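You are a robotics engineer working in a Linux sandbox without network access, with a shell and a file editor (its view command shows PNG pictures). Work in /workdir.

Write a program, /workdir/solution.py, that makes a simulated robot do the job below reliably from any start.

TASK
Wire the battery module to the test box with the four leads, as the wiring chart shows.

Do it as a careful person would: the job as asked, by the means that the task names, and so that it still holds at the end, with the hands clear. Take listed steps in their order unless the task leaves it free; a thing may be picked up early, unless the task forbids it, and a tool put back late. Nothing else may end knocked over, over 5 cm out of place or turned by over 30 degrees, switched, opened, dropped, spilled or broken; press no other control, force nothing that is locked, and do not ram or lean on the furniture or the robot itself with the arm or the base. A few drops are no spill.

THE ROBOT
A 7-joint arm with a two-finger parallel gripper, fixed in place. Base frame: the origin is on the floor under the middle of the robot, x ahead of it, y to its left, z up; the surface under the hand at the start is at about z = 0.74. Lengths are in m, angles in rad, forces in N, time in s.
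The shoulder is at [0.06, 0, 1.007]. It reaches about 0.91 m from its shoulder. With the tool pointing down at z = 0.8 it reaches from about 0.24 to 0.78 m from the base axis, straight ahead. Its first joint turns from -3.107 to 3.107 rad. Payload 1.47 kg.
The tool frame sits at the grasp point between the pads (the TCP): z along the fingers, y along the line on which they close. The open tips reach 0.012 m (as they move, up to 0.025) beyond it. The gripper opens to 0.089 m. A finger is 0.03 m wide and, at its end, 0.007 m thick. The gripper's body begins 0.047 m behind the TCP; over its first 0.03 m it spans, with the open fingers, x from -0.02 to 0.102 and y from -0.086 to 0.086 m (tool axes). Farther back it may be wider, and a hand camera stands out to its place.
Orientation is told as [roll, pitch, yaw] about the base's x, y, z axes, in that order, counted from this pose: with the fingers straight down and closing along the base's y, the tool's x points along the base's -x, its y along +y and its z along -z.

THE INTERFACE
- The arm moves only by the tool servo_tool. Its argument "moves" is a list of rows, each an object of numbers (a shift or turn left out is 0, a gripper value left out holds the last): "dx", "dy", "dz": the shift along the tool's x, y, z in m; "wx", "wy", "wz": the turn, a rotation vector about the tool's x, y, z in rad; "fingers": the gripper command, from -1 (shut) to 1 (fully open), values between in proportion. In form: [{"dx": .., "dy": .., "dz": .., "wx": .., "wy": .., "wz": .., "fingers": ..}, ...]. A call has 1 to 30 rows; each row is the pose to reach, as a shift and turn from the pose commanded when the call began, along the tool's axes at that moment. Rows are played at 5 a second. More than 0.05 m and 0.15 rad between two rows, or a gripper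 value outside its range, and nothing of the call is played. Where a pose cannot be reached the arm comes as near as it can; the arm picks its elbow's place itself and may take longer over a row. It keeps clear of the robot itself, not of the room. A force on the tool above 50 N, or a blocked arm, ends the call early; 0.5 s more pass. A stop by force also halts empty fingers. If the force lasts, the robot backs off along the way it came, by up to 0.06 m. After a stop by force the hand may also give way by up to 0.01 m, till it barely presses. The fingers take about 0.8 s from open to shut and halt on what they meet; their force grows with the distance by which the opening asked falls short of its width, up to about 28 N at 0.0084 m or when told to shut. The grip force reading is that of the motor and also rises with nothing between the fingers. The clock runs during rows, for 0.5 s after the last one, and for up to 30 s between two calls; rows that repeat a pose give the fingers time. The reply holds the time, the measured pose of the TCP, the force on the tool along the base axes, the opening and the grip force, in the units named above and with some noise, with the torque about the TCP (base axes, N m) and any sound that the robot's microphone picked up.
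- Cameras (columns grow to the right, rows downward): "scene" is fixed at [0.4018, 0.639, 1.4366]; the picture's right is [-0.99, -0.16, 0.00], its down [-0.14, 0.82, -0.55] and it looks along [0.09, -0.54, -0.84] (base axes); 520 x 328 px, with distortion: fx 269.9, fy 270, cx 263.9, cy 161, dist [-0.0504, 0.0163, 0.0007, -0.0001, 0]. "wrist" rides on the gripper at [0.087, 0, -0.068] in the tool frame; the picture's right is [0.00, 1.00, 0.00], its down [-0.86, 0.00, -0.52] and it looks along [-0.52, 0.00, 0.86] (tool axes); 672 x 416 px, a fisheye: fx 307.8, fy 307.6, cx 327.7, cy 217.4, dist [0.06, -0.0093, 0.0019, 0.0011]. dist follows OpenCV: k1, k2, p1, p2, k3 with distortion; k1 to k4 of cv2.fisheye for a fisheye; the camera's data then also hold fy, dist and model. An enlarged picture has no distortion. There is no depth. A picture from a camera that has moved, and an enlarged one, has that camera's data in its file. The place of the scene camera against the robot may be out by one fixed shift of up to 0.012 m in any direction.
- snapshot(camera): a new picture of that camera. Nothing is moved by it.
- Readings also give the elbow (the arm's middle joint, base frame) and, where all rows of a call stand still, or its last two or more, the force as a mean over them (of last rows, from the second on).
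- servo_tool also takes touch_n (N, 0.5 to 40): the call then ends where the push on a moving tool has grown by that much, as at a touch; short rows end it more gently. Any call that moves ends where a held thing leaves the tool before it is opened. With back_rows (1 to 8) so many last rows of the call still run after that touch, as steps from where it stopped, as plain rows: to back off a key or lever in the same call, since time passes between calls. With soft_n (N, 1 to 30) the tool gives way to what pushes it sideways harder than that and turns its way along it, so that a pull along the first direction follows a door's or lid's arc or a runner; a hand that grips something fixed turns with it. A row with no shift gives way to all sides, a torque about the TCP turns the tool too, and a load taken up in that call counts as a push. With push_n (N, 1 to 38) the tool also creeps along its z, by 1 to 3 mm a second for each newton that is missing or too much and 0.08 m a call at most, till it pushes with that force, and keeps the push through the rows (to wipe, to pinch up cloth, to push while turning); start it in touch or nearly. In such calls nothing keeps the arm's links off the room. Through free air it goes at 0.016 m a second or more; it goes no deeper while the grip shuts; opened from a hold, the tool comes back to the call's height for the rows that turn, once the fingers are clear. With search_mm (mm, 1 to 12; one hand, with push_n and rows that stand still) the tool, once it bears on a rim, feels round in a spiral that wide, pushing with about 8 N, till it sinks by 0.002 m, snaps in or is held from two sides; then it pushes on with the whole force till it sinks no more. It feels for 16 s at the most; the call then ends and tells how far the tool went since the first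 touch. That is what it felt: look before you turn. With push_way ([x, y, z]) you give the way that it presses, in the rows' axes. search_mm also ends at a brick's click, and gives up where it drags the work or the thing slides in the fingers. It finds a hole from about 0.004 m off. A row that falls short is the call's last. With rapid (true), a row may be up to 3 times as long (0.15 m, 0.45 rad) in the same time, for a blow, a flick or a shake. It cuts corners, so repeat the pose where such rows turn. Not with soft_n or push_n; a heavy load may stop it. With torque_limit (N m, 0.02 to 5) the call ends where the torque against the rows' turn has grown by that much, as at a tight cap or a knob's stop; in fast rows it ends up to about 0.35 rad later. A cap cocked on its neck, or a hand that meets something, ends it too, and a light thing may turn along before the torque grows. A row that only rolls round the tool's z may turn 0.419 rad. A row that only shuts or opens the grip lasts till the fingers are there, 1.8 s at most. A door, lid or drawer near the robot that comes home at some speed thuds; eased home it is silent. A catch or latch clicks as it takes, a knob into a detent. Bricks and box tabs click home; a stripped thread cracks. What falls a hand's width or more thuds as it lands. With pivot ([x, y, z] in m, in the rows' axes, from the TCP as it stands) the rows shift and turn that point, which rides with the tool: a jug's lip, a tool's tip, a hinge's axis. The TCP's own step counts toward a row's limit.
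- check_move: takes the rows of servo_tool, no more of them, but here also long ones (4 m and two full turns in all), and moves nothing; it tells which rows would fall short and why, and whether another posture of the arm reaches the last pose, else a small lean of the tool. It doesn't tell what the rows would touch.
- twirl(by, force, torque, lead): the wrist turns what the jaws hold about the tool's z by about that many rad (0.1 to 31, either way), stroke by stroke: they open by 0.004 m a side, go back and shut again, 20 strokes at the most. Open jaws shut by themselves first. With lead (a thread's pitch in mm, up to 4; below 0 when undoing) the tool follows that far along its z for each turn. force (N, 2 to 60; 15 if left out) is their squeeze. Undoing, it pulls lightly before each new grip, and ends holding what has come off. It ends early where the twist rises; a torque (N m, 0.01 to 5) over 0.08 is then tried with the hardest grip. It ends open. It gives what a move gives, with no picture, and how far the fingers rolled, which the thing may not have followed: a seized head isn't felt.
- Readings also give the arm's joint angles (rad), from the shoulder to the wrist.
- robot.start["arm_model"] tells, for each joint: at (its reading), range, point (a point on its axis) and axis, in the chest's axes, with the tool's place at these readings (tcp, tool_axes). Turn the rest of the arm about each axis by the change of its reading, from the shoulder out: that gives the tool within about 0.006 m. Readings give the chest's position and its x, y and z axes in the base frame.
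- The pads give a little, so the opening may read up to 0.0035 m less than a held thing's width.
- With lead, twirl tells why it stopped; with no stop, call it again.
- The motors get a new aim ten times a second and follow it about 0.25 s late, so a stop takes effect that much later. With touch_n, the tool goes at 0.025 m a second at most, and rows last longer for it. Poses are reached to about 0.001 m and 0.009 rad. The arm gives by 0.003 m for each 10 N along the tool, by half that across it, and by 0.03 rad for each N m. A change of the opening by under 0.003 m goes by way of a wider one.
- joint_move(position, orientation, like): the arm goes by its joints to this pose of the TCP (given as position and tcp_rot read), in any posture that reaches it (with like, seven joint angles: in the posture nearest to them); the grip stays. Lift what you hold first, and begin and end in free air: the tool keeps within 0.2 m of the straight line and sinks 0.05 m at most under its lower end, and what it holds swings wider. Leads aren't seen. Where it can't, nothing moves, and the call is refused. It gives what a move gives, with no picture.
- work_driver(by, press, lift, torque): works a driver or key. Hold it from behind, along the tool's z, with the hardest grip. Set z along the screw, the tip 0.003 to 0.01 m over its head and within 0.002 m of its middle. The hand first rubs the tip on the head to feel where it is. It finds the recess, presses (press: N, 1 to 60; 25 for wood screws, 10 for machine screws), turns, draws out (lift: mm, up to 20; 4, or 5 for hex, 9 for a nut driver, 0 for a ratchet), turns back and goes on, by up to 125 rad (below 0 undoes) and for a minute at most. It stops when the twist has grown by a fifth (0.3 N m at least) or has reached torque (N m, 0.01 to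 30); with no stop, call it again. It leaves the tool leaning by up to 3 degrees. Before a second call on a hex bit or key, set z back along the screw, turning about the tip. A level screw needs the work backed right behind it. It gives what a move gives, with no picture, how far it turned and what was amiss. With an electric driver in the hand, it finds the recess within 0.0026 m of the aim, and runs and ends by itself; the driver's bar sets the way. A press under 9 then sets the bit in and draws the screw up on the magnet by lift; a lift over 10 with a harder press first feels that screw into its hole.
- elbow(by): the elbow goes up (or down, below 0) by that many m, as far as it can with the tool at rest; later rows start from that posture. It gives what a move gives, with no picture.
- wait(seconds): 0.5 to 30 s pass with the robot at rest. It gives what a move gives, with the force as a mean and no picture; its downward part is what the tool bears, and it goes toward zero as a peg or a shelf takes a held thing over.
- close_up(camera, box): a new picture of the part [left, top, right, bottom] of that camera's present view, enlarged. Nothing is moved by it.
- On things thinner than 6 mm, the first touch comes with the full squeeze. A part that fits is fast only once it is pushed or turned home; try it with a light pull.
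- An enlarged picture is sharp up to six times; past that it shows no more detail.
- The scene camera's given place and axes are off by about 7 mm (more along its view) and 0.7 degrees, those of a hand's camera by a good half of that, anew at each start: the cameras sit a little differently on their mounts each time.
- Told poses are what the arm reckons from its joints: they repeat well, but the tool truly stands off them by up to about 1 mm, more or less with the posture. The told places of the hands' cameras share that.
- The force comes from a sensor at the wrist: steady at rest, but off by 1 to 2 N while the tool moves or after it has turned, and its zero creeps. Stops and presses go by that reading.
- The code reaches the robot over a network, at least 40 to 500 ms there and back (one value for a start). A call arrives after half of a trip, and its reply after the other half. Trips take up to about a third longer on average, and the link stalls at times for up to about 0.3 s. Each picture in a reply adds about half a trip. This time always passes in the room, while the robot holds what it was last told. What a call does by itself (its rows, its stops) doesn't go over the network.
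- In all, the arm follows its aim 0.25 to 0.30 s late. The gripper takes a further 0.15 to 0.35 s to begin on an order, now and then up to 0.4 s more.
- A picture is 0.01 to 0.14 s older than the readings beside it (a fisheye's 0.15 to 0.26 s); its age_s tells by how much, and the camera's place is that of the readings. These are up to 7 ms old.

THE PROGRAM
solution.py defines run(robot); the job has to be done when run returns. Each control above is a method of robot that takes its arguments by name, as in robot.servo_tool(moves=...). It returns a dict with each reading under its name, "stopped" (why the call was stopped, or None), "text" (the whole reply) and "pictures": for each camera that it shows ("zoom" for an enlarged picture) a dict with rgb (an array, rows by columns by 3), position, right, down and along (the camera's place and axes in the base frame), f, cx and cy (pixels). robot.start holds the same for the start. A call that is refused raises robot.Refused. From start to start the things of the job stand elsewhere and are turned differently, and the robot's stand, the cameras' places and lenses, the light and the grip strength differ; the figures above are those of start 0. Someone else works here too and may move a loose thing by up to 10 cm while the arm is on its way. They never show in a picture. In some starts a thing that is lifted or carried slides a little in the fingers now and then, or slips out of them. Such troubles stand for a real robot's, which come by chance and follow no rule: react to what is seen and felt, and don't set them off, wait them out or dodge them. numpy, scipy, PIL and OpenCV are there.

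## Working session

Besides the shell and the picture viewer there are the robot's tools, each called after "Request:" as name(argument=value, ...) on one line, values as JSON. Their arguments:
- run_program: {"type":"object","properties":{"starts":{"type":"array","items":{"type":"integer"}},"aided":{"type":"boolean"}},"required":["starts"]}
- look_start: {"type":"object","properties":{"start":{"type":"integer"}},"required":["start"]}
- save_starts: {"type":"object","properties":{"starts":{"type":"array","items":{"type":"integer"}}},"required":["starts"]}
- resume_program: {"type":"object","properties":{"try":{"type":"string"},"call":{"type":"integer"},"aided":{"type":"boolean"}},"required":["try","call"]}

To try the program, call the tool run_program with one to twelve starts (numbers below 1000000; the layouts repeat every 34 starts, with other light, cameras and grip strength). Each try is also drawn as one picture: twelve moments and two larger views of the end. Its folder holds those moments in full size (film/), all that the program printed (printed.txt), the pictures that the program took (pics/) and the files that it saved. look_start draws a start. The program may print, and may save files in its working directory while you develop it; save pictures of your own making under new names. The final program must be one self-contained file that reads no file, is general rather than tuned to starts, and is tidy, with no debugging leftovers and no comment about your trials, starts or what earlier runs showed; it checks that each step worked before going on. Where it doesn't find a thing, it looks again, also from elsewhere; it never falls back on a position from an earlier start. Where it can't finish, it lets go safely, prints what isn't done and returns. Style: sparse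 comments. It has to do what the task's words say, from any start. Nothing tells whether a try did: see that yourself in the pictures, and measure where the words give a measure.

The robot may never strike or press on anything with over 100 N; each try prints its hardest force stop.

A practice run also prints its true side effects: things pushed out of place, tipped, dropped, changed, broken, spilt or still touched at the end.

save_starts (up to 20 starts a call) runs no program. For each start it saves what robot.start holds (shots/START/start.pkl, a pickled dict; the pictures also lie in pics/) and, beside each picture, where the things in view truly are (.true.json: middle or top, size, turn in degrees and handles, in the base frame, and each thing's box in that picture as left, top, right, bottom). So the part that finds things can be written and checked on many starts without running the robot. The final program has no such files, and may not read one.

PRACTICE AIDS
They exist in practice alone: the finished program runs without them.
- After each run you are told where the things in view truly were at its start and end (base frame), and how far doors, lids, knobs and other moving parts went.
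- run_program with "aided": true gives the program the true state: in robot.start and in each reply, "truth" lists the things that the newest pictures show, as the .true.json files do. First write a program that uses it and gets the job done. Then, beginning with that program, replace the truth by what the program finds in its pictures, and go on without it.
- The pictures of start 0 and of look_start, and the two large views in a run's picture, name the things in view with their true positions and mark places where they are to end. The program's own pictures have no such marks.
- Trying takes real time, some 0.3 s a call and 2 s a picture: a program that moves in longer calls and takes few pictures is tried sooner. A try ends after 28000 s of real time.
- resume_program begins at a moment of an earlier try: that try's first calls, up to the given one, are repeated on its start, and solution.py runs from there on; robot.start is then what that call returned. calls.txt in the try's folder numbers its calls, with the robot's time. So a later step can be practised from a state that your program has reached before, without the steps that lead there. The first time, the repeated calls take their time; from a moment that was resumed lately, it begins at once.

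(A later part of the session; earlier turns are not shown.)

View /workdir/dev/img/o.png

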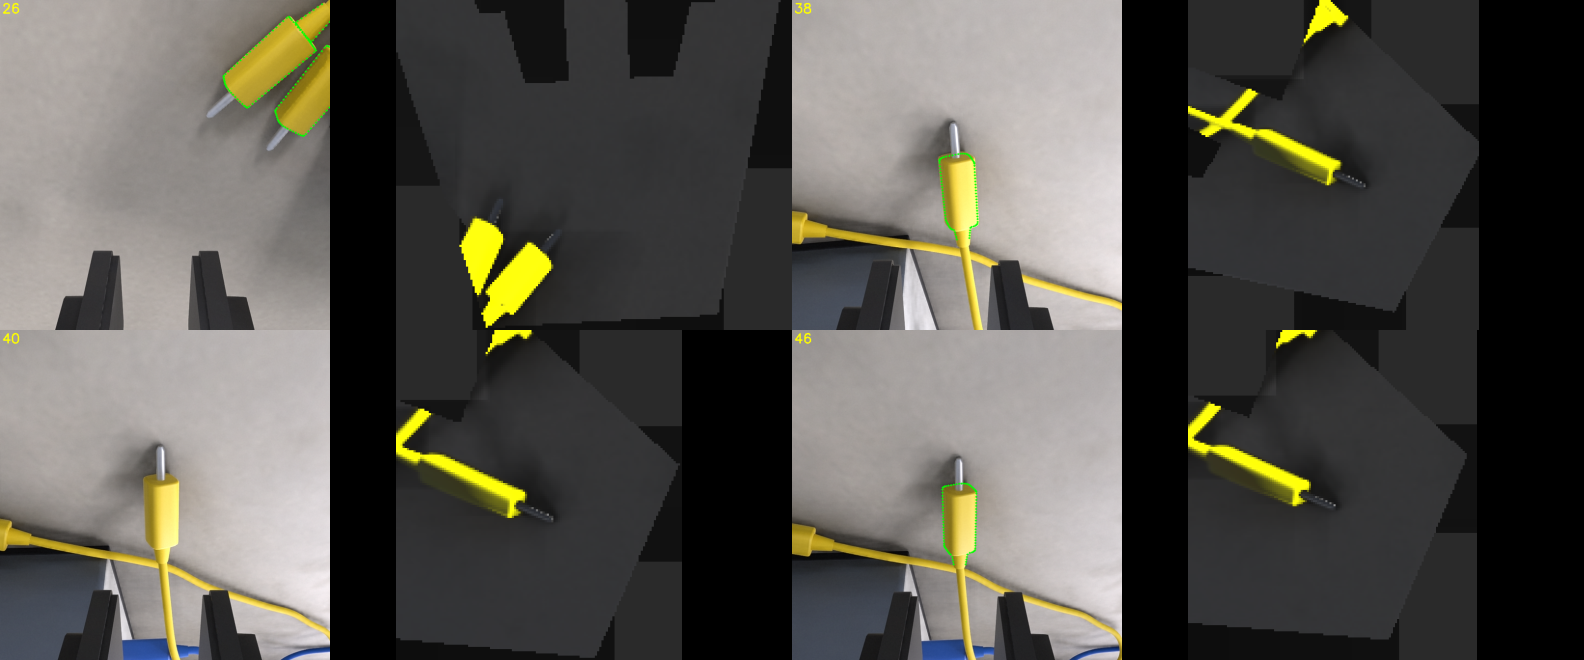

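```bash
cd /workdir; ls; wc -l src/*.py; cat dev/build.py; ls dev runs
```

```text
dev
pics
runs
shots
solution.py
src
start0
  157 src/a_geom.py
  161 src/b_units.py
  118 src/c_chart.py
  264 src/d_plugs.py
   31 src/e_hand.py
  114 src/f_arm.py
  284 src/g_plan.py
  614 src/h_job.py
   37 src/z_dbg.py
 1780 total
import glob,sys,re
def source(debug=True):
    s=''.join(open(f).read() for f in sorted(glob.glob('/workdir/src/*.py')) if debug or 'dbg' not in f)
    if not debug: s=''.join(l for l in s.splitlines(True) if '# DBG' not in l)
    return s
if __name__=='__main__':
    s=source('final' not in sys.argv)
    for a in sys.argv[1:]:
        if a.endswith('.py'): s+=open(a).read()
    open('/workdir/solution.py','w').write(s)
dev:
base.py
build.py
cal.py
cal9.pkl
collect.py
ed.py
fing.py
geo.py
head.py
img
kin.py
lib.py
log.sh
m7.pkl
mont.py
pics.py
show.py
src_014
t_chart.py
t_chroma.py
t_det.py
t_disc.py
t_held.py
t_held2.py
t_held3.py
t_hit.py
t_ik.py
t_jm.py
t_lay.py
t_plan.py
t_plugs.py
t_stat.py
t_sweep.py
t_trace.py
t_v.py
t_why.py
truth.py
x_cam.py
x_lift.py
x_nudge.py

runs:
002_start1
004_start7
005_start7
006_start7
007_start7
008_start1
008_start21
009_start1
009_start21
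009_start22
009_start24
010_start7
011_start5
012_start5
013_start16
013_start33
013_start7
014_start35
014_start36
014_start41
014_start42
014_start48
014_start50
014_start54
014_start55
014_start58
014_start62
014_start63
014_start67
015_start7
016_start7
017_start19
```

```bash
cd /workdir; cat src/a_geom.py src/f_arm.py
```

```text
"""Wire the battery module to the test box with the four leads, as the chart shows."""
import collections
import contextlib
import copy
import functools
import itertools

import cv2
import numpy as np
from scipy import ndimage
from scipy.optimize import least_squares
from scipy.sparse.csgraph import shortest_path
from scipy.spatial.transform import Rotation

UP = np.array([0.0, 0.0, 1.0])
BENCH_Z = 0.74

# Both units have the same footprint and socket row; offsets run left to right as the robot sees them.
UNIT_WIDTH, UNIT_DEPTH = 0.22, 0.13
UNIT_HEIGHT = {"module": 0.088, "box": 0.115}
SOCKET_OFFSETS = np.array([0.072, 0.024, -0.024, -0.072])
SOCKET_HEIGHT, DISC_RADIUS = 0.045, 0.0087


def heading(yaw):
    return np.array([np.cos(yaw), np.sin(yaw), 0.0])


def wrap(angle):
    return (angle + np.pi) % (2 * np.pi) - np.pi


def turn(vector):
    return Rotation.from_rotvec(vector).as_matrix()


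def angle_between(axes, other):
    """The turn, about the first axes, that leads to the other."""
    return Rotation.from_matrix(axes.T @ other).as_rotvec()


def tool_axes(yaw, lean=0.0, roll=0.0):
    """Fingers down, camera looking along yaw; a positive lean swings the fingertips that way."""
    return Rotation.from_euler("ZXY", [yaw, roll, -lean]).as_matrix() @ np.diag([-1.0, 1.0, -1.0])


def lattice(*ranges):
    return np.stack(np.meshgrid(*ranges, indexing="ij"), -1)


def even_steps(corners, step, least=0):
    """Evenly spaced points along straight lines through the corners, without the first, and the whole length."""
    run = np.r_[0.0, np.cumsum(np.linalg.norm(np.diff(corners, axis=0), axis=1) + 1e-9)]
    stops = np.linspace(0.0, run[-1], int(max(run[-1] / step, least)) + 2)[1:]
    return np.transpose([np.interp(stops, run, column) for column in corners.T]), run[-1]


class Block:
    """A box in space."""

    def __init__(self, centre, axes, half):
        self.centre, self.axes, self.half = np.array(centre, float), np.array(axes, float), np.array(half, float)

    def gap(self, points):
        """Distance of points from the surface, below zero inside."""
        beyond = np.abs((points - self.centre) @ self.axes) - self.half
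        return np.linalg.norm(np.maximum(beyond, 0), axis=-1) + np.minimum(beyond.max(-1), 0)

    def entry(self, origin, rays):
        """How far along each ray the box begins; infinite where it is missed."""
        ways = rays @ self.axes + 1e-12
        middle, half = (self.centre - origin) @ self.axes / ways, self.half / np.abs(ways)
        near, far = (middle - half).max(-1), (middle + half).min(-1)
        return np.where((0 < near) & (near < far), near, np.inf)

    def skin(self, spacing):
        cells = lattice(*(np.linspace(-1, 1, int(2 * h / spacing) + 2) for h in self.half)).reshape(-1, 3)
        return self.centre + (cells[np.abs(cells).max(1) == 1] * self.half) @ self.axes.T

    def carried(self, position, axes):
        return Block(position + axes @ self.centre, axes @ self.axes, self.half)

    def grown(self, by):
        return Block(self.centre, self.axes, self.half + by)


def clearance(points, blocks):
    return min((block.gap(points).min() for block in blocks), default=1.0)


def sample(image, uv):
    """Bilinear lookup at pixel places of any shape; NaN outside the picture."""
    flat = np.asarray(uv, np.float32).reshape(-1, 2)
    count = len(flat)
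    flat = np.vstack([flat, np.zeros((-count % 1024, 2), np.float32)]).reshape(-1, 1024, 2)
    out = cv2.remap(image, flat, None, cv2.INTER_LINEAR, borderMode=cv2.BORDER_CONSTANT, borderValue=(np.nan,) * 4)
    return out.reshape(-1, *image.shape[2:])[:count].reshape(*np.shape(uv)[:-1], *image.shape[2:])


class View:
    """A picture of the hand's camera, corrected by the mount error (shift and turn in camera axes)."""

    def __init__(self, picture, mount=np.zeros(6)):
        self.rgb = picture["rgb"].astype(np.float32)
        self.log = np.log(self.rgb.mean(2) + 6.0)
        self.size = np.array(self.rgb.shape[1::-1])
        self.focal = np.array([picture["f"], picture.get("fy", picture["f"])])
        self.centre = np.array([picture["cx"], picture["cy"]])
        self.fisheye = list(picture["dist"]) if picture.get("model") == "fisheye" else None
        self.told_origin = np.array(picture["position"], float)
        self.told_axes = Rotation.from_matrix(np.array([picture[k] for k in ("right", "down", "along")]).T).as_matrix()
        radius = np.linalg.norm((self.pixels() - self.centre) / self.focal, axis=-1)
        self.free = (radius < (1.15 if self.fisheye else np.inf)).astype(np.float32)
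        self.remount(mount)

    def remount(self, mount):
        self.origin = self.told_origin + self.told_axes @ mount[:3]
        self.axes = self.told_axes @ turn(mount[3:])

    def pixels(self):
        return lattice(np.arange(self.size[1]), np.arange(self.size[0]))[..., ::-1]

    def bend(self, angle):
        return np.polyval([*self.fisheye[::-1], 1.0], angle ** 2)

    def project(self, points):
        local = (np.asarray(points) - self.origin) @ self.axes
        if self.fisheye is None:
            return self.centre + self.focal * local[..., :2] / np.maximum(local[..., 2:], 1e-3)
        radius = np.hypot(local[..., 0], local[..., 1]) + 1e-9
        angle = np.minimum(np.arctan2(radius, local[..., 2]), 1.6)
        return self.centre + self.focal * local[..., :2] * (angle * self.bend(angle) / radius)[..., None]

    def rays(self, uv):
        flat = (np.asarray(uv, float) - self.centre) / self.focal
        radius = np.linalg.norm(flat, axis=-1, keepdims=True) + 1e-9
        angle = np.arctan(radius)
        if self.fisheye is not None:
            for _ in range(10):
                angle = radius / self.bend(angle)
        return np.concatenate([flat / radius * np.sin(angle), np.cos(angle)], -1) @ self.axes.T

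    def meet(self, uv, point, normal):
        """Where the rays through these pixels meet a plane."""
        rays = self.rays(uv)
        return self.origin + rays * (((point - self.origin) @ normal) / (rays @ normal))[..., None]

    def cover(self, blocks):
        """Leave out the parts of the picture that these blocks take up."""
        for block in blocks:
            points = block.skin(0.02)
            points = points[(points - self.origin) @ self.axes[:, 2] > 0.005]
            if len(points) > 2:
                cv2.fillConvexPoly(self.free, cv2.convexHull(self.project(points).round().astype(np.int32)), 0.0)

    def shows(self, points):
        return sample(self.free, self.project(points)) > 0.99


class Trouble(Exception):
    """A step did not work out; the job goes on with a fresh look."""


class Arm:
    """The robot's controls in the base frame, and its kinematics."""

    ROLL_STOP, MOST_SWING = 2.95, 0.62

    def __init__(self, robot):
        self.robot = robot
        model, chest = robot.start["arm_model"], np.array(robot.start["chest axes"]).T
        self.zero, self.limits = np.array(model["at"]), np.array(model["range"]).T
        self.pivots = np.array(model["point"]) @ chest.T + robot.start["chest position"]
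        self.hinges = np.array(model["axis"]) @ chest.T
        self.hinges /= np.linalg.norm(self.hinges, axis=1, keepdims=True)
        self.rest = chest @ model["tcp"] + robot.start["chest position"], chest @ np.array(model["tool_axes"]).T
        self.take(robot.start)

    def take(self, reply):
        self.reply, self.position = reply, np.array(reply["position"])
        self.axes = Rotation.from_euler("xyz", reply["tcp_rot"]).as_matrix() @ tool_axes(0.0)
        self.joints, self.opening, self.force = np.array(reply["joint angles"]), reply["opening"], np.array(reply["force"])
        note("  .", reply["time_s"], self.position, reply["tcp_rot"], "F", reply["force"], "w", self.opening, "q", self.joints[[2, 4, 5, 6]], (reply["stopped"] or "")[:70], reply.get("heard", ""), "REACH" * ("out of reach" in reply.get("text", "")))  # DBG

    def snapped(self):
        return any(sound in str(self.reply.get("heard", "")) for sound in ("snap", "click"))

    def forward(self, joints):
        """The tool's position and axes, and how they change with each joint."""
        axes, shift, pivots, hinges = np.eye(3), np.zeros(3), [], []
        for pivot, hinge, rotation in zip(self.pivots, self.hinges, turn(self.hinges * (joints - self.zero)[:, None])):
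            pivots.append(axes @ pivot + shift)
            hinges.append(axes @ hinge)
            shift, axes = shift + axes @ (pivot - rotation @ pivot), axes @ rotation
        position = axes @ self.rest[0] + shift
        return position, axes @ self.rest[1], np.c_[np.cross(hinges, position - pivots), 0.3 * np.array(hinges)].T

    def converge(self, position, axes, joints, fixed):
        for _ in range(40):
            here, here_axes, jacobian = self.forward(joints)
            error = np.r_[position - here, 0.3 * here_axes @ angle_between(here_axes, axes)]
            if np.linalg.norm(error) < 3e-4:
                return joints
            jacobian[:, fixed] = 0.0
            change = jacobian.T @ np.linalg.solve(jacobian @ jacobian.T + 2e-4 * np.eye(6), error)
            joints = joints + change * min(1.0, 0.4 / np.abs(change).max())
        return None

    def posture(self, position, axes, roll=None):
        """Joint angles for a pose, with the last joint as near to roll as it can be, and the strain of it.

        Past that joint's stop the elbow has to swing out; the strain is how far past. None if out of reach."""
        azimuth = np.arctan2(position[1], position[0])
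        seed = np.array([azimuth, 0.3, 0.0, 1.7, 0.0, 1.1, azimuth - np.arctan2(axes[1, 0], axes[0, 0])])
        joints = self.converge(position, axes, seed, 2)
        if joints is None:
            return None
        joints[6] = wrap(joints[6]) if roll is None else roll + wrap(joints[6] - roll)
        strain = max(abs(joints[6]) - self.ROLL_STOP, 0.0)
        if strain > self.MOST_SWING:
            return None
        if strain:
            joints[6] = np.sign(joints[6]) * self.ROLL_STOP
            seeds = (joints + np.sign(joints[6]) * np.array([swing, 0, -swing, 0, 0, 0, 0]) for swing in (0.0, 0.5, 1.0))
            joints = next((found for seed in seeds if (found := self.converge(position, axes, seed, 6)) is not None), None)
        if joints is None or joints[3] < 0.55 or (np.abs(joints - self.limits.mean(0)) > np.ptp(self.limits, axis=0) / 2 - 0.08).any():
            return None
        return joints, strain

    def play(self, poses, opening=None, rest=2, **options):
        """Go through these poses, one a row; False if the robot stopped early."""
        for first in range(0, len(poses), 25):
            rows = [dict(zip(("dx", "dy", "dz", "wx", "wy", "wz"),
                             np.r_[(position - self.position) @ self.axes, angle_between(self.axes, axes)].tolist()))
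                    for position, axes in poses[first:first + 25]]
            rows += [dict(rows[-1]) for _ in range(rest)]
            if opening is not None:
                rows = [dict(row, fingers=2 * opening / FULL_OPENING - 1) for row in rows]
            self.take(self.robot.servo_tool(moves=rows, **options))
            if self.reply["stopped"]:
                return False
        return True

    def follow(self, points, axes=None, step=0.035, **options):
        """Go along straight lines through these points, turning evenly to the given axes."""
        rotation = np.zeros(3) if axes is None else angle_between(self.axes, axes)
        places, _ = even_steps(np.vstack([self.position, points]), step, np.linalg.norm(rotation) / min(0.12, 5 * step))
        return self.play([(place, self.axes @ turn(rotation * k / len(places))) for k, place in enumerate(places, 1)], **options)

    def reach(self, points, axes=None, **options):
        if not self.follow(points, axes, **options) or np.linalg.norm(self.position - np.atleast_2d(points)[-1]) > 0.012:
            raise Trouble(self.reply["stopped"] or "the arm fell short")

    def relax(self):
        """Give way till nothing pushes hard on the tool."""
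        for _ in range(4):
            if np.linalg.norm(self.force) > 4:
                self.follow(self.position + np.clip(0.00025 * self.force, -0.005, 0.005), rest=1)

    def grip(self, opening):
        self.play([(self.position, self.axes)], opening, rest=3)

    def jump(self, joints):
        position, axes, _ = self.forward(joints)
        angles = Rotation.from_matrix(axes @ tool_axes(0.0)).as_euler("xyz")
        try:
            self.take(self.robot.joint_move(position=position.tolist(), orientation=angles.tolist(), like=joints.tolist()))
        except self.robot.Refused as refusal:
            note("jump refused", refusal)  # DBG
            return False
        return not self.reply["stopped"]
```

```bash
cd /workdir; cat src/g_plan.py
```

```text
HOVER, LOOK = 0.14, 0.07
RELEASE = 0.026
LEAD = 0.545
SIDE_FACE = lattice(np.arange(-0.014, 0.015, 0.002), [0.0], np.arange(-0.005, 0.006, 0.002)).reshape(-1, 3)

# The hand's way to a socket: how far short of it, how far above it, and the room needed there.
APPROACH = ((0.0, 0.0, 0.001), (0.015, 0.0, 0.004), (0.03, 0.0, 0.005), (0.04, 0.02, 0.005), (0.05, 0.04, 0.005))
WayIn = collections.namedtuple("WayIn", "cost wrist plug")


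def hand_clearance(position, axes, opening, blocks):
    return clearance(position + hand_points(opening) @ axes.T, blocks)


def pad_cover(held):
    """The share of a held plug's side that lies between the pads."""
    points = held.place(SIDE_FACE)
    return np.mean((np.abs(points[:, 0]) < 0.015) & (points[:, 2] < FINGERTIP))


def tool_pose(held, centre, yaw):
    """Where the tool must be for the held plug to lie level at this place."""
    axes = turn(yaw * UP) @ held.axes.T
    return centre - axes @ held.centre, axes


def seat_pose(held, unit, index, short=0.0):
    return tool_pose(held, unit.at(SOCKET_OFFSETS[index], 0.0, -BODY[0] - short), unit.yaw)


def tipped(held, angle):
    """The held plug once it has turned between the pads."""
    side = held.place(SIDE_FACE)
    pivot = np.clip(side, [-0.015, 0.0, 0.0], [0.015, 0.0, FINGERTIP]).mean(0)
    rotation = turn([0.0, angle, 0.0])
    return held.carried(pivot - rotation @ pivot, rotation)


class Grasp:
    """A pose of the tool in which to close on a plug or a piece of cable, and how that will then sit in the hand."""

    def __init__(self, plug, held, position, axes, opening):
        self.plug, self.held, self.position, self.axes, self.opening = plug, held, position, axes, opening
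        self.cost, self.joints = np.inf, None

    def short_of(self, distance):
        return self.position - distance * self.axes[:, 2]


def lying_grasp(plug, flip, lean, roll, back, opening, aside):
    """A grasp with the fingertips just above what the plug lies on."""
    axes = tool_axes(plug.yaw + flip, lean, roll)
    point = plug.centre + turn(plug.yaw * UP) @ [-back, aside, 0.0]
    rise = np.cross(heading(plug.yaw), axes[:, 1])
    height = max(BENCH_Z + 0.001 + np.abs(axes[2, :2]) @ [0.015, opening / 2 + 0.007], point[2] - 0.008)
    position = point + rise * (height - point[2]) / rise[2] - FINGERTIP * axes[:, 2]
    lie = turn(flip * UP) @ turn([0.0, -np.arcsin(plug.axes[2, 0]), 0.0])
    held = Plug(plug.colour, (plug.centre - position) @ axes * [1, 0, 1], tool_axes(0.0, lean).T @ lie)
    held.args = flip, lean, roll, back, opening, aside  # DBG
    return Grasp(plug, held, position, axes, opening)


def grasp_styles():
    """All the ways to hold a plug, the handiest first."""
    styles = []
    for flip, lean, roll, back, (opening, aside) in itertools.product(
            (0.0, np.pi), (0.18, 0.08, 0.28, 0.38, 0.5, 0.65, -0.06, -0.22, -0.38, -0.55), (0.0, 0.15, -0.15, 0.3, -0.3),
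            (0.008, 0.004, 0.012, -0.002), ((0.024, 0.0), (0.02, 0.002), (0.02, -0.002), (0.017, 0.0))):
        cost = (abs(lean + 0.15 if flip else lean - 0.18) + 1.5 * abs(roll) + 25 * abs(back - 0.008) + 35 * (0.024 - opening)
                + 1.0 * bool(flip))
        styles.append((cost, (flip, lean, roll, back, opening, aside)))
    return sorted(styles)


class Planner:
    """Chooses grasps and ways that keep the hand clear of the units and the chart."""

    STYLES = grasp_styles()

    def __init__(self, arm):
        self.arm, self.units, self.chart, self.seats = arm, {}, None, []

    def seated(self):
        return [Block(self.units[kind].at(SOCKET_OFFSETS[index], 0.0, -0.019), turn(self.units[kind].yaw * UP), BODY + [0.004, 0, 0])
                for kind, index in self.seats]

    def blocks(self):
        return [unit.block() for unit in self.units.values()] + (self.chart.blocks() if self.chart else []) + self.seated()

    def way_in(self, held, unit, index, wrist):
        """How to plug in a plug held this way, with the last joint now at wrist; None if it can't be done."""
        position, axes = seat_pose(held, unit, index)
        if axes[:, 0] @ unit.inward > 0 or not -0.2 < axes[:, 2] @ unit.inward < 0.5 or pad_cover(held) < 0.15:
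            return None
        if hand_clearance(position, axes, RELEASE, [unit.block()]) < 0.001:
            return None
        blocks = self.blocks()
        for roll in (0.0, 0.2, -0.2, 0.35, -0.35):
            plug = held.shifted([0, 0, 0, roll, 0, 0])
            position, axes = seat_pose(plug, unit, index)
            if all(hand_clearance(position - back * unit.inward + up * UP, axes, RELEASE, blocks) > room for back, up, room in APPROACH):
                ways = []
                for side in (2.0, -2.0):
                    home, before = (self.arm.posture(position - back * (0.085 * unit.inward - 0.04 * UP), axes, side) for back in (0, 1))
                    if home and before:
                        cost = 0.8 * max(home[1], before[1]) + 0.15 * max(abs(before[0][6] - wrist) - 1.5, 0) + 0.5 * abs(roll)
                        ways.append(WayIn(cost, before[0][6], plug))
                if ways:
                    return min(ways, key=lambda way: way.cost)
        return None

    def seating(self, held, unit, index):
        """The way in for a plug that is in the hand; the socket can tip it a little, so that the hand fits."""
        options = (tipped(held, side * angle) for angle in np.arange(0.0, 0.21, 0.04) for side in (1, -1))
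        return next((way for plug in options if (way := self.way_in(plug, unit, index, self.arm.joints[6]))), None)

    def crowding(self, grasp, others):
        """A cost for coming near other things on the way to a grasp; None if the hand would touch one."""
        blocks = self.blocks()
        nearby = [block for other in others if other is not grasp.plug and np.linalg.norm(other.centre - grasp.plug.centre) < 0.08
                  for block in (other.block(), Block(other.place([0.002, 0, 0]), other.axes, [0.027, 0.0025, 0.0025]))]
        gap = clearance(grasp.position + tip_points(grasp.opening) @ grasp.axes.T, nearby)
        room = hand_clearance(grasp.position, grasp.axes, grasp.opening, blocks) if gap > 0.0005 else 0.0
        if room < 0.004 or any(hand_clearance(grasp.short_of(d), grasp.axes, grasp.opening, blocks) < 0.004 + 0.08 * d
                               for d in (0.035, LOOK, HOVER)):
            return None
        return 60 * max(0.012 - room, 0) + 100 * max(0.003 - gap, 0)

    def postures(self, grasp):
        """For each side of the last joint's stop that serves: the joints at hover, that joint at the grasp, the strain."""
        pairs = [(self.arm.posture(grasp.short_of(HOVER), grasp.axes, roll), self.arm.posture(grasp.position, grasp.axes, roll))
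                 for roll in (2.0, -2.0)]
        return [(high[0], low[0][6], max(high[1], low[1])) for high, low in pairs if high and low]

    def grasp(self, plug, unit, index, others, worst, overhead=None):
        """The best grasp. One from which the plug has to be laid down and taken anew costs more."""
        best, postures = None, {}
        for cost, style in self.STYLES:
            if cost > (best.cost if best else worst):
                break
            if postures.get(style[:3]) == []:
                continue
            grasp = lying_grasp(plug, *style)
            cover = pad_cover(grasp.held)
            crowding = self.crowding(grasp, others) if cover > 0.3 else None
            if crowding is None:
                continue
            if style[:3] not in postures:
                postures[style[:3]] = self.postures(grasp)
            cost += crowding + max(0.5 - cover, 0) + (overhead.in_the_way(grasp) if overhead else 0.0)
            for joints, wrist, strain in postures[style[:3]] if cost < (best.cost if best else worst) else []:
                way = self.way_in(grasp.held, unit, index, wrist)
                total = cost + 0.8 * strain + (way.cost if way else 1.0 * (not style[0]))
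                if total < grasp.cost:
                    grasp.cost, grasp.joints = total, joints
                    grasp.direct = way is not None  # DBG
            if grasp.cost < (best.cost if best else worst):
                best = grasp
        return best

    def pinch(self, pieces, plugs, overhead, spent):
        """The best way to take a lead by its cable, not far from one of its plugs."""
        options, best = [], None
        for piece, steepness in pieces:
            far = min((np.linalg.norm(plug.centre - piece.centre) for plug in plugs if plug.colour == piece.colour), default=0.1)
            if far > 0.04 and self.chart.bench_margin(piece.centre) > 0.01:
                cost = 3 * far + steepness + 0.4 * sum(np.linalg.norm(piece.centre - place) < 0.025 for place in spent)
                cost += 0.15 * (piece.centre[2] > BENCH_Z + 0.01)
                options += [(cost + 0.5 * abs(askew) + 10 * lean ** 2, piece.shifted([0, 0, 0, 0, 0, askew]), flip, lean)
                            for askew in (0.0, 0.35, -0.35, 0.7, -0.7) for flip in (0.0, np.pi) for lean in (0.0, 0.15, -0.15, 0.3, -0.3)]
        for cost, piece, flip, lean in sorted(options, key=lambda option: option[0]):
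            if best and cost > best.cost:
                break
            grasp = lying_grasp(piece, flip, lean, 0.0, 0.0, 0.024, 0.0)
            crowding = self.crowding(grasp, plugs)
            for joints, _, strain in self.postures(grasp) if crowding is not None else []:
                total = cost + crowding + 2 * strain + overhead.in_the_way(grasp) * (grasp.position[2] < BENCH_Z + 0.04)
                if not best or total < best.cost:
                    grasp.cost, grasp.joints, best = total, joints, grasp
        return best

    def spots(self):
        """Places on the front of the bench that the arm reaches."""
        grid = lattice(np.arange(-0.42, -0.1, 0.025), np.arange(-0.55, 0.56, 0.025)).reshape(-1, 2)
        spots = self.chart.on_bench(grid[:, 0], grid[:, 1], BODY[2])
        return spots[(self.room(spots) > 0.055) & (np.abs(np.linalg.norm(spots[:, :2], axis=1) - 0.55) < 0.19)]

    def room(self, points):
        return np.min([block.gap(points) for block in self.blocks()], axis=0)

    def unfitness(self, points, others):
        """How poor these places are for a plug to lie in. Other leads are taken to run straight back from their plugs."""
        behind = np.arange(-0.2, 0.03, 0.02)[:, None]
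        cables = np.vstack([np.zeros(3)] + [plug.centre + behind * plug.axes[:, 0] for plug in others + self.seated()])
        apart = np.linalg.norm((points[..., None, :] - cables)[..., :2], axis=-1).min(-1)
        return (8 * np.maximum(0.12 - self.room(points), 0) + 10 * np.maximum(0.09 - self.chart.bench_margin(points), 0)
                + 4 * np.maximum(np.linalg.norm(points[..., :2], axis=-1) - 0.66, 0) + 8 * np.maximum(0.06 - apart, 0))

    def lane(self, start, length, others, spent):
        """An open stretch of bench along which to draw a lead out, as its first point and its direction."""
        spots, askew = self.spots(), np.arange(-1.2, 1.21, 0.3)
        yaws = np.arctan2(spots[:, 1], spots[:, 0])[:, None] + askew
        ways = -np.stack([np.cos(yaws), np.sin(yaws), 0 * yaws], -1)
        points = spots[:, None, None] + ways[:, :, None] * np.linspace(0.0, length, 5)[:, None]
        unfit = self.unfitness(points, others)
        detour = 0.5 * np.linalg.norm(spots - start, axis=1) + sum(0.3 * (np.linalg.norm(spots - place, axis=1) < 0.04) for place in spent)
        cost = unfit.max(-1) + unfit.mean(-1) + 0.2 * np.abs(askew) + detour[:, None]
        cost += 10 * np.maximum(0.34 - np.linalg.norm(spots[:, None, :2] + 0.2 * ways[..., :2], axis=-1), 0)
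        spot, way = np.unravel_index(np.argmin(cost), cost.shape)
        return spots[spot], ways[spot, way]

    def hoist(self, held, spot):
        """Corner points that take the held part of a lead so high that all the rest hangs free over this spot."""
        start = self.arm.position + self.arm.axes @ held.centre
        return [start - 0.08 * self.arm.axes[:, 2], spot + 0.03 * heading(np.arctan2(spot[1], spot[0])) + (LEAD + 0.15) * UP]

    def free_spot(self, held, unit, index, others, anchor):
        """A place, a heading and an angle of the last joint at which to lay the held plug down, to be taken well."""
        here, blocks, spots = held.carried(self.arm.position, self.arm.axes), self.blocks(), self.spots()
        costs = self.unfitness(spots, others) + np.linalg.norm(spots - here.centre, axis=1)
        if anchor is not None:
            costs += 5 * np.maximum(np.linalg.norm(spots - anchor, axis=1) - 0.7 * LEAD, 0)
        options = [(cost + 0.03 * abs(wrap(yaw - here.yaw)), spot, yaw) for cost, spot in zip(costs, spots)
                   for yaw in np.arctan2(spot[1], spot[0]) + np.array([-0.6, -0.3, 0.0, 0.3, 0.6])]
        for _, spot, yaw in sorted(options, key=lambda option: option[0])[:150]:
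            position, axes = tool_pose(held, spot, yaw)
            if hand_clearance(position, axes, RELEASE, blocks) > 0.02:
                low, high = (self.arm.posture(position + up * UP, axes, self.arm.joints[6]) for up in (0.0, 0.12))
                if low and high and self.grasp(Plug(held.colour, spot, turn(yaw * UP)), unit, index, others, 0.7):
                    return spot, yaw, high[0][6]
        return None

    def way_round(self, start, goal):
        """Corner points of the shortest way over the bench that passes in front of the units, not over them."""
        module, box, wide = self.units["module"], self.units["box"], UNIT_WIDTH / 2 + 0.06
        points = np.vstack([start, goal, module.at([wide, wide, -wide], 0.0, [UNIT_DEPTH + 0.05, -0.09, -0.09]),
                            box.at([wide, -wide, -wide], 0.0, [-0.09, -0.09, UNIT_DEPTH + 0.05])])
        points[:, 2] = BENCH_Z + 0.04
        blocks = [module.block(), box.block(), Block((module.block().centre + box.block().centre) / 2, np.eye(3), [0.04, 0.1, 0.05])]
        lengths = np.linalg.norm(points[:, None] - points, axis=-1) + 1e-6
        for a, b in itertools.combinations(range(len(points)), 2):
            needed = min(0.05, clearance(points[[a, b]], blocks) - 0.004)
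            lengths[a, b] = lengths[b, a] = lengths[a, b] + 50 * max(needed - clearance(np.linspace(points[a], points[b], 30), blocks), 0)
        before, way = shortest_path(lengths, indices=0, return_predecessors=True)[1], [1]
        while way[0]:
            way.insert(0, before[way[0]])
        return points[way]

    def sweep(self, grip, goals, axes, wrist, heights, via):
        """Poses that bring a point of the hand through the points of via, then low over the bench to above the goals.

        The tool turns to these axes, by the way round that takes the last joint to about wrist. Where it could
        not reach otherwise, it tilts outward."""
        arm, blocks, goal = self.arm, self.blocks(), goals[-1]
        start, twist = arm.position + arm.axes @ grip, arm.joints[6] - wrist
        orbit = np.arctan2(goal[1], goal[0]) - np.arctan2(start[1], start[0])
        twist += wrap(np.arctan2(axes[1, 0], axes[0, 0]) - np.arctan2(arm.axes[1, 0], arm.axes[0, 0]) - orbit - twist)
        rotation = angle_between(turn((orbit + twist) * UP) @ arm.axes, axes)
        way = np.vstack([self.way_round(via[-1], goals[0])[1:] if via else self.way_round(start, goals[0]), *goals[1:]])
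        first = hand_clearance(arm.position, arm.axes, arm.opening, blocks)
        for height in heights:
            corners = np.vstack([start, *via, way * [1, 1, 0] + (BENCH_Z + height) * UP])
            points, _ = even_steps(corners, 0.02, np.hypot(np.linalg.norm(rotation), twist) / 0.07)
            rows = np.arange(1, len(points) + 1)
            spins = np.arctan2(points[:, 1], points[:, 0]) - np.arctan2(start[1], start[0]) + twist * rows / len(rows)
            upright = turn(spins[:, None] * UP) @ arm.axes @ turn(rotation * rows[:, None] / len(rows))
            hinges = np.cross(points, UP) / np.linalg.norm(points[:, :2], axis=1, keepdims=True)
            needed = [next((tilt for tilt in np.arange(0.0, 0.4 + 2 * (point[2] - BENCH_Z), 0.1)
                            if arm.posture(point - turn(tilt * hinge) @ plain @ grip, turn(tilt * hinge) @ plain)), 0.0)
                      for point, hinge, plain in zip(points, hinges, upright)]
            tilts = np.minimum((needed - 0.04 * np.abs(rows[:, None] - rows)).max(1), 0.04 * np.minimum(rows, rows[::-1] - 1))
            poses = [(point - tilted @ grip, tilted) for point, tilted in zip(points, turn(tilts[:, None] * hinges) @ upright)]
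            if min(hand_clearance(*pose, arm.opening, blocks) for pose in poses) > min(0.012, first - 0.002):
                break
        return poses

    def is_open(self, joints, target):
        """Whether the hand stays clear while the joints go straight to the target."""
        blocks = self.blocks() + [Block([0.7, 0.0, BENCH_Z], np.eye(3), [0.6, 0.9, 0.07])]
        count = int(np.abs(target - joints).max() / 0.12) + 3
        room = [hand_clearance(*self.arm.forward(q)[:2], RELEASE, blocks) for q in np.linspace(joints, target, count)]
        return min(room) > min(0.03, room[0] - 0.003, room[-1] - 0.003)
```

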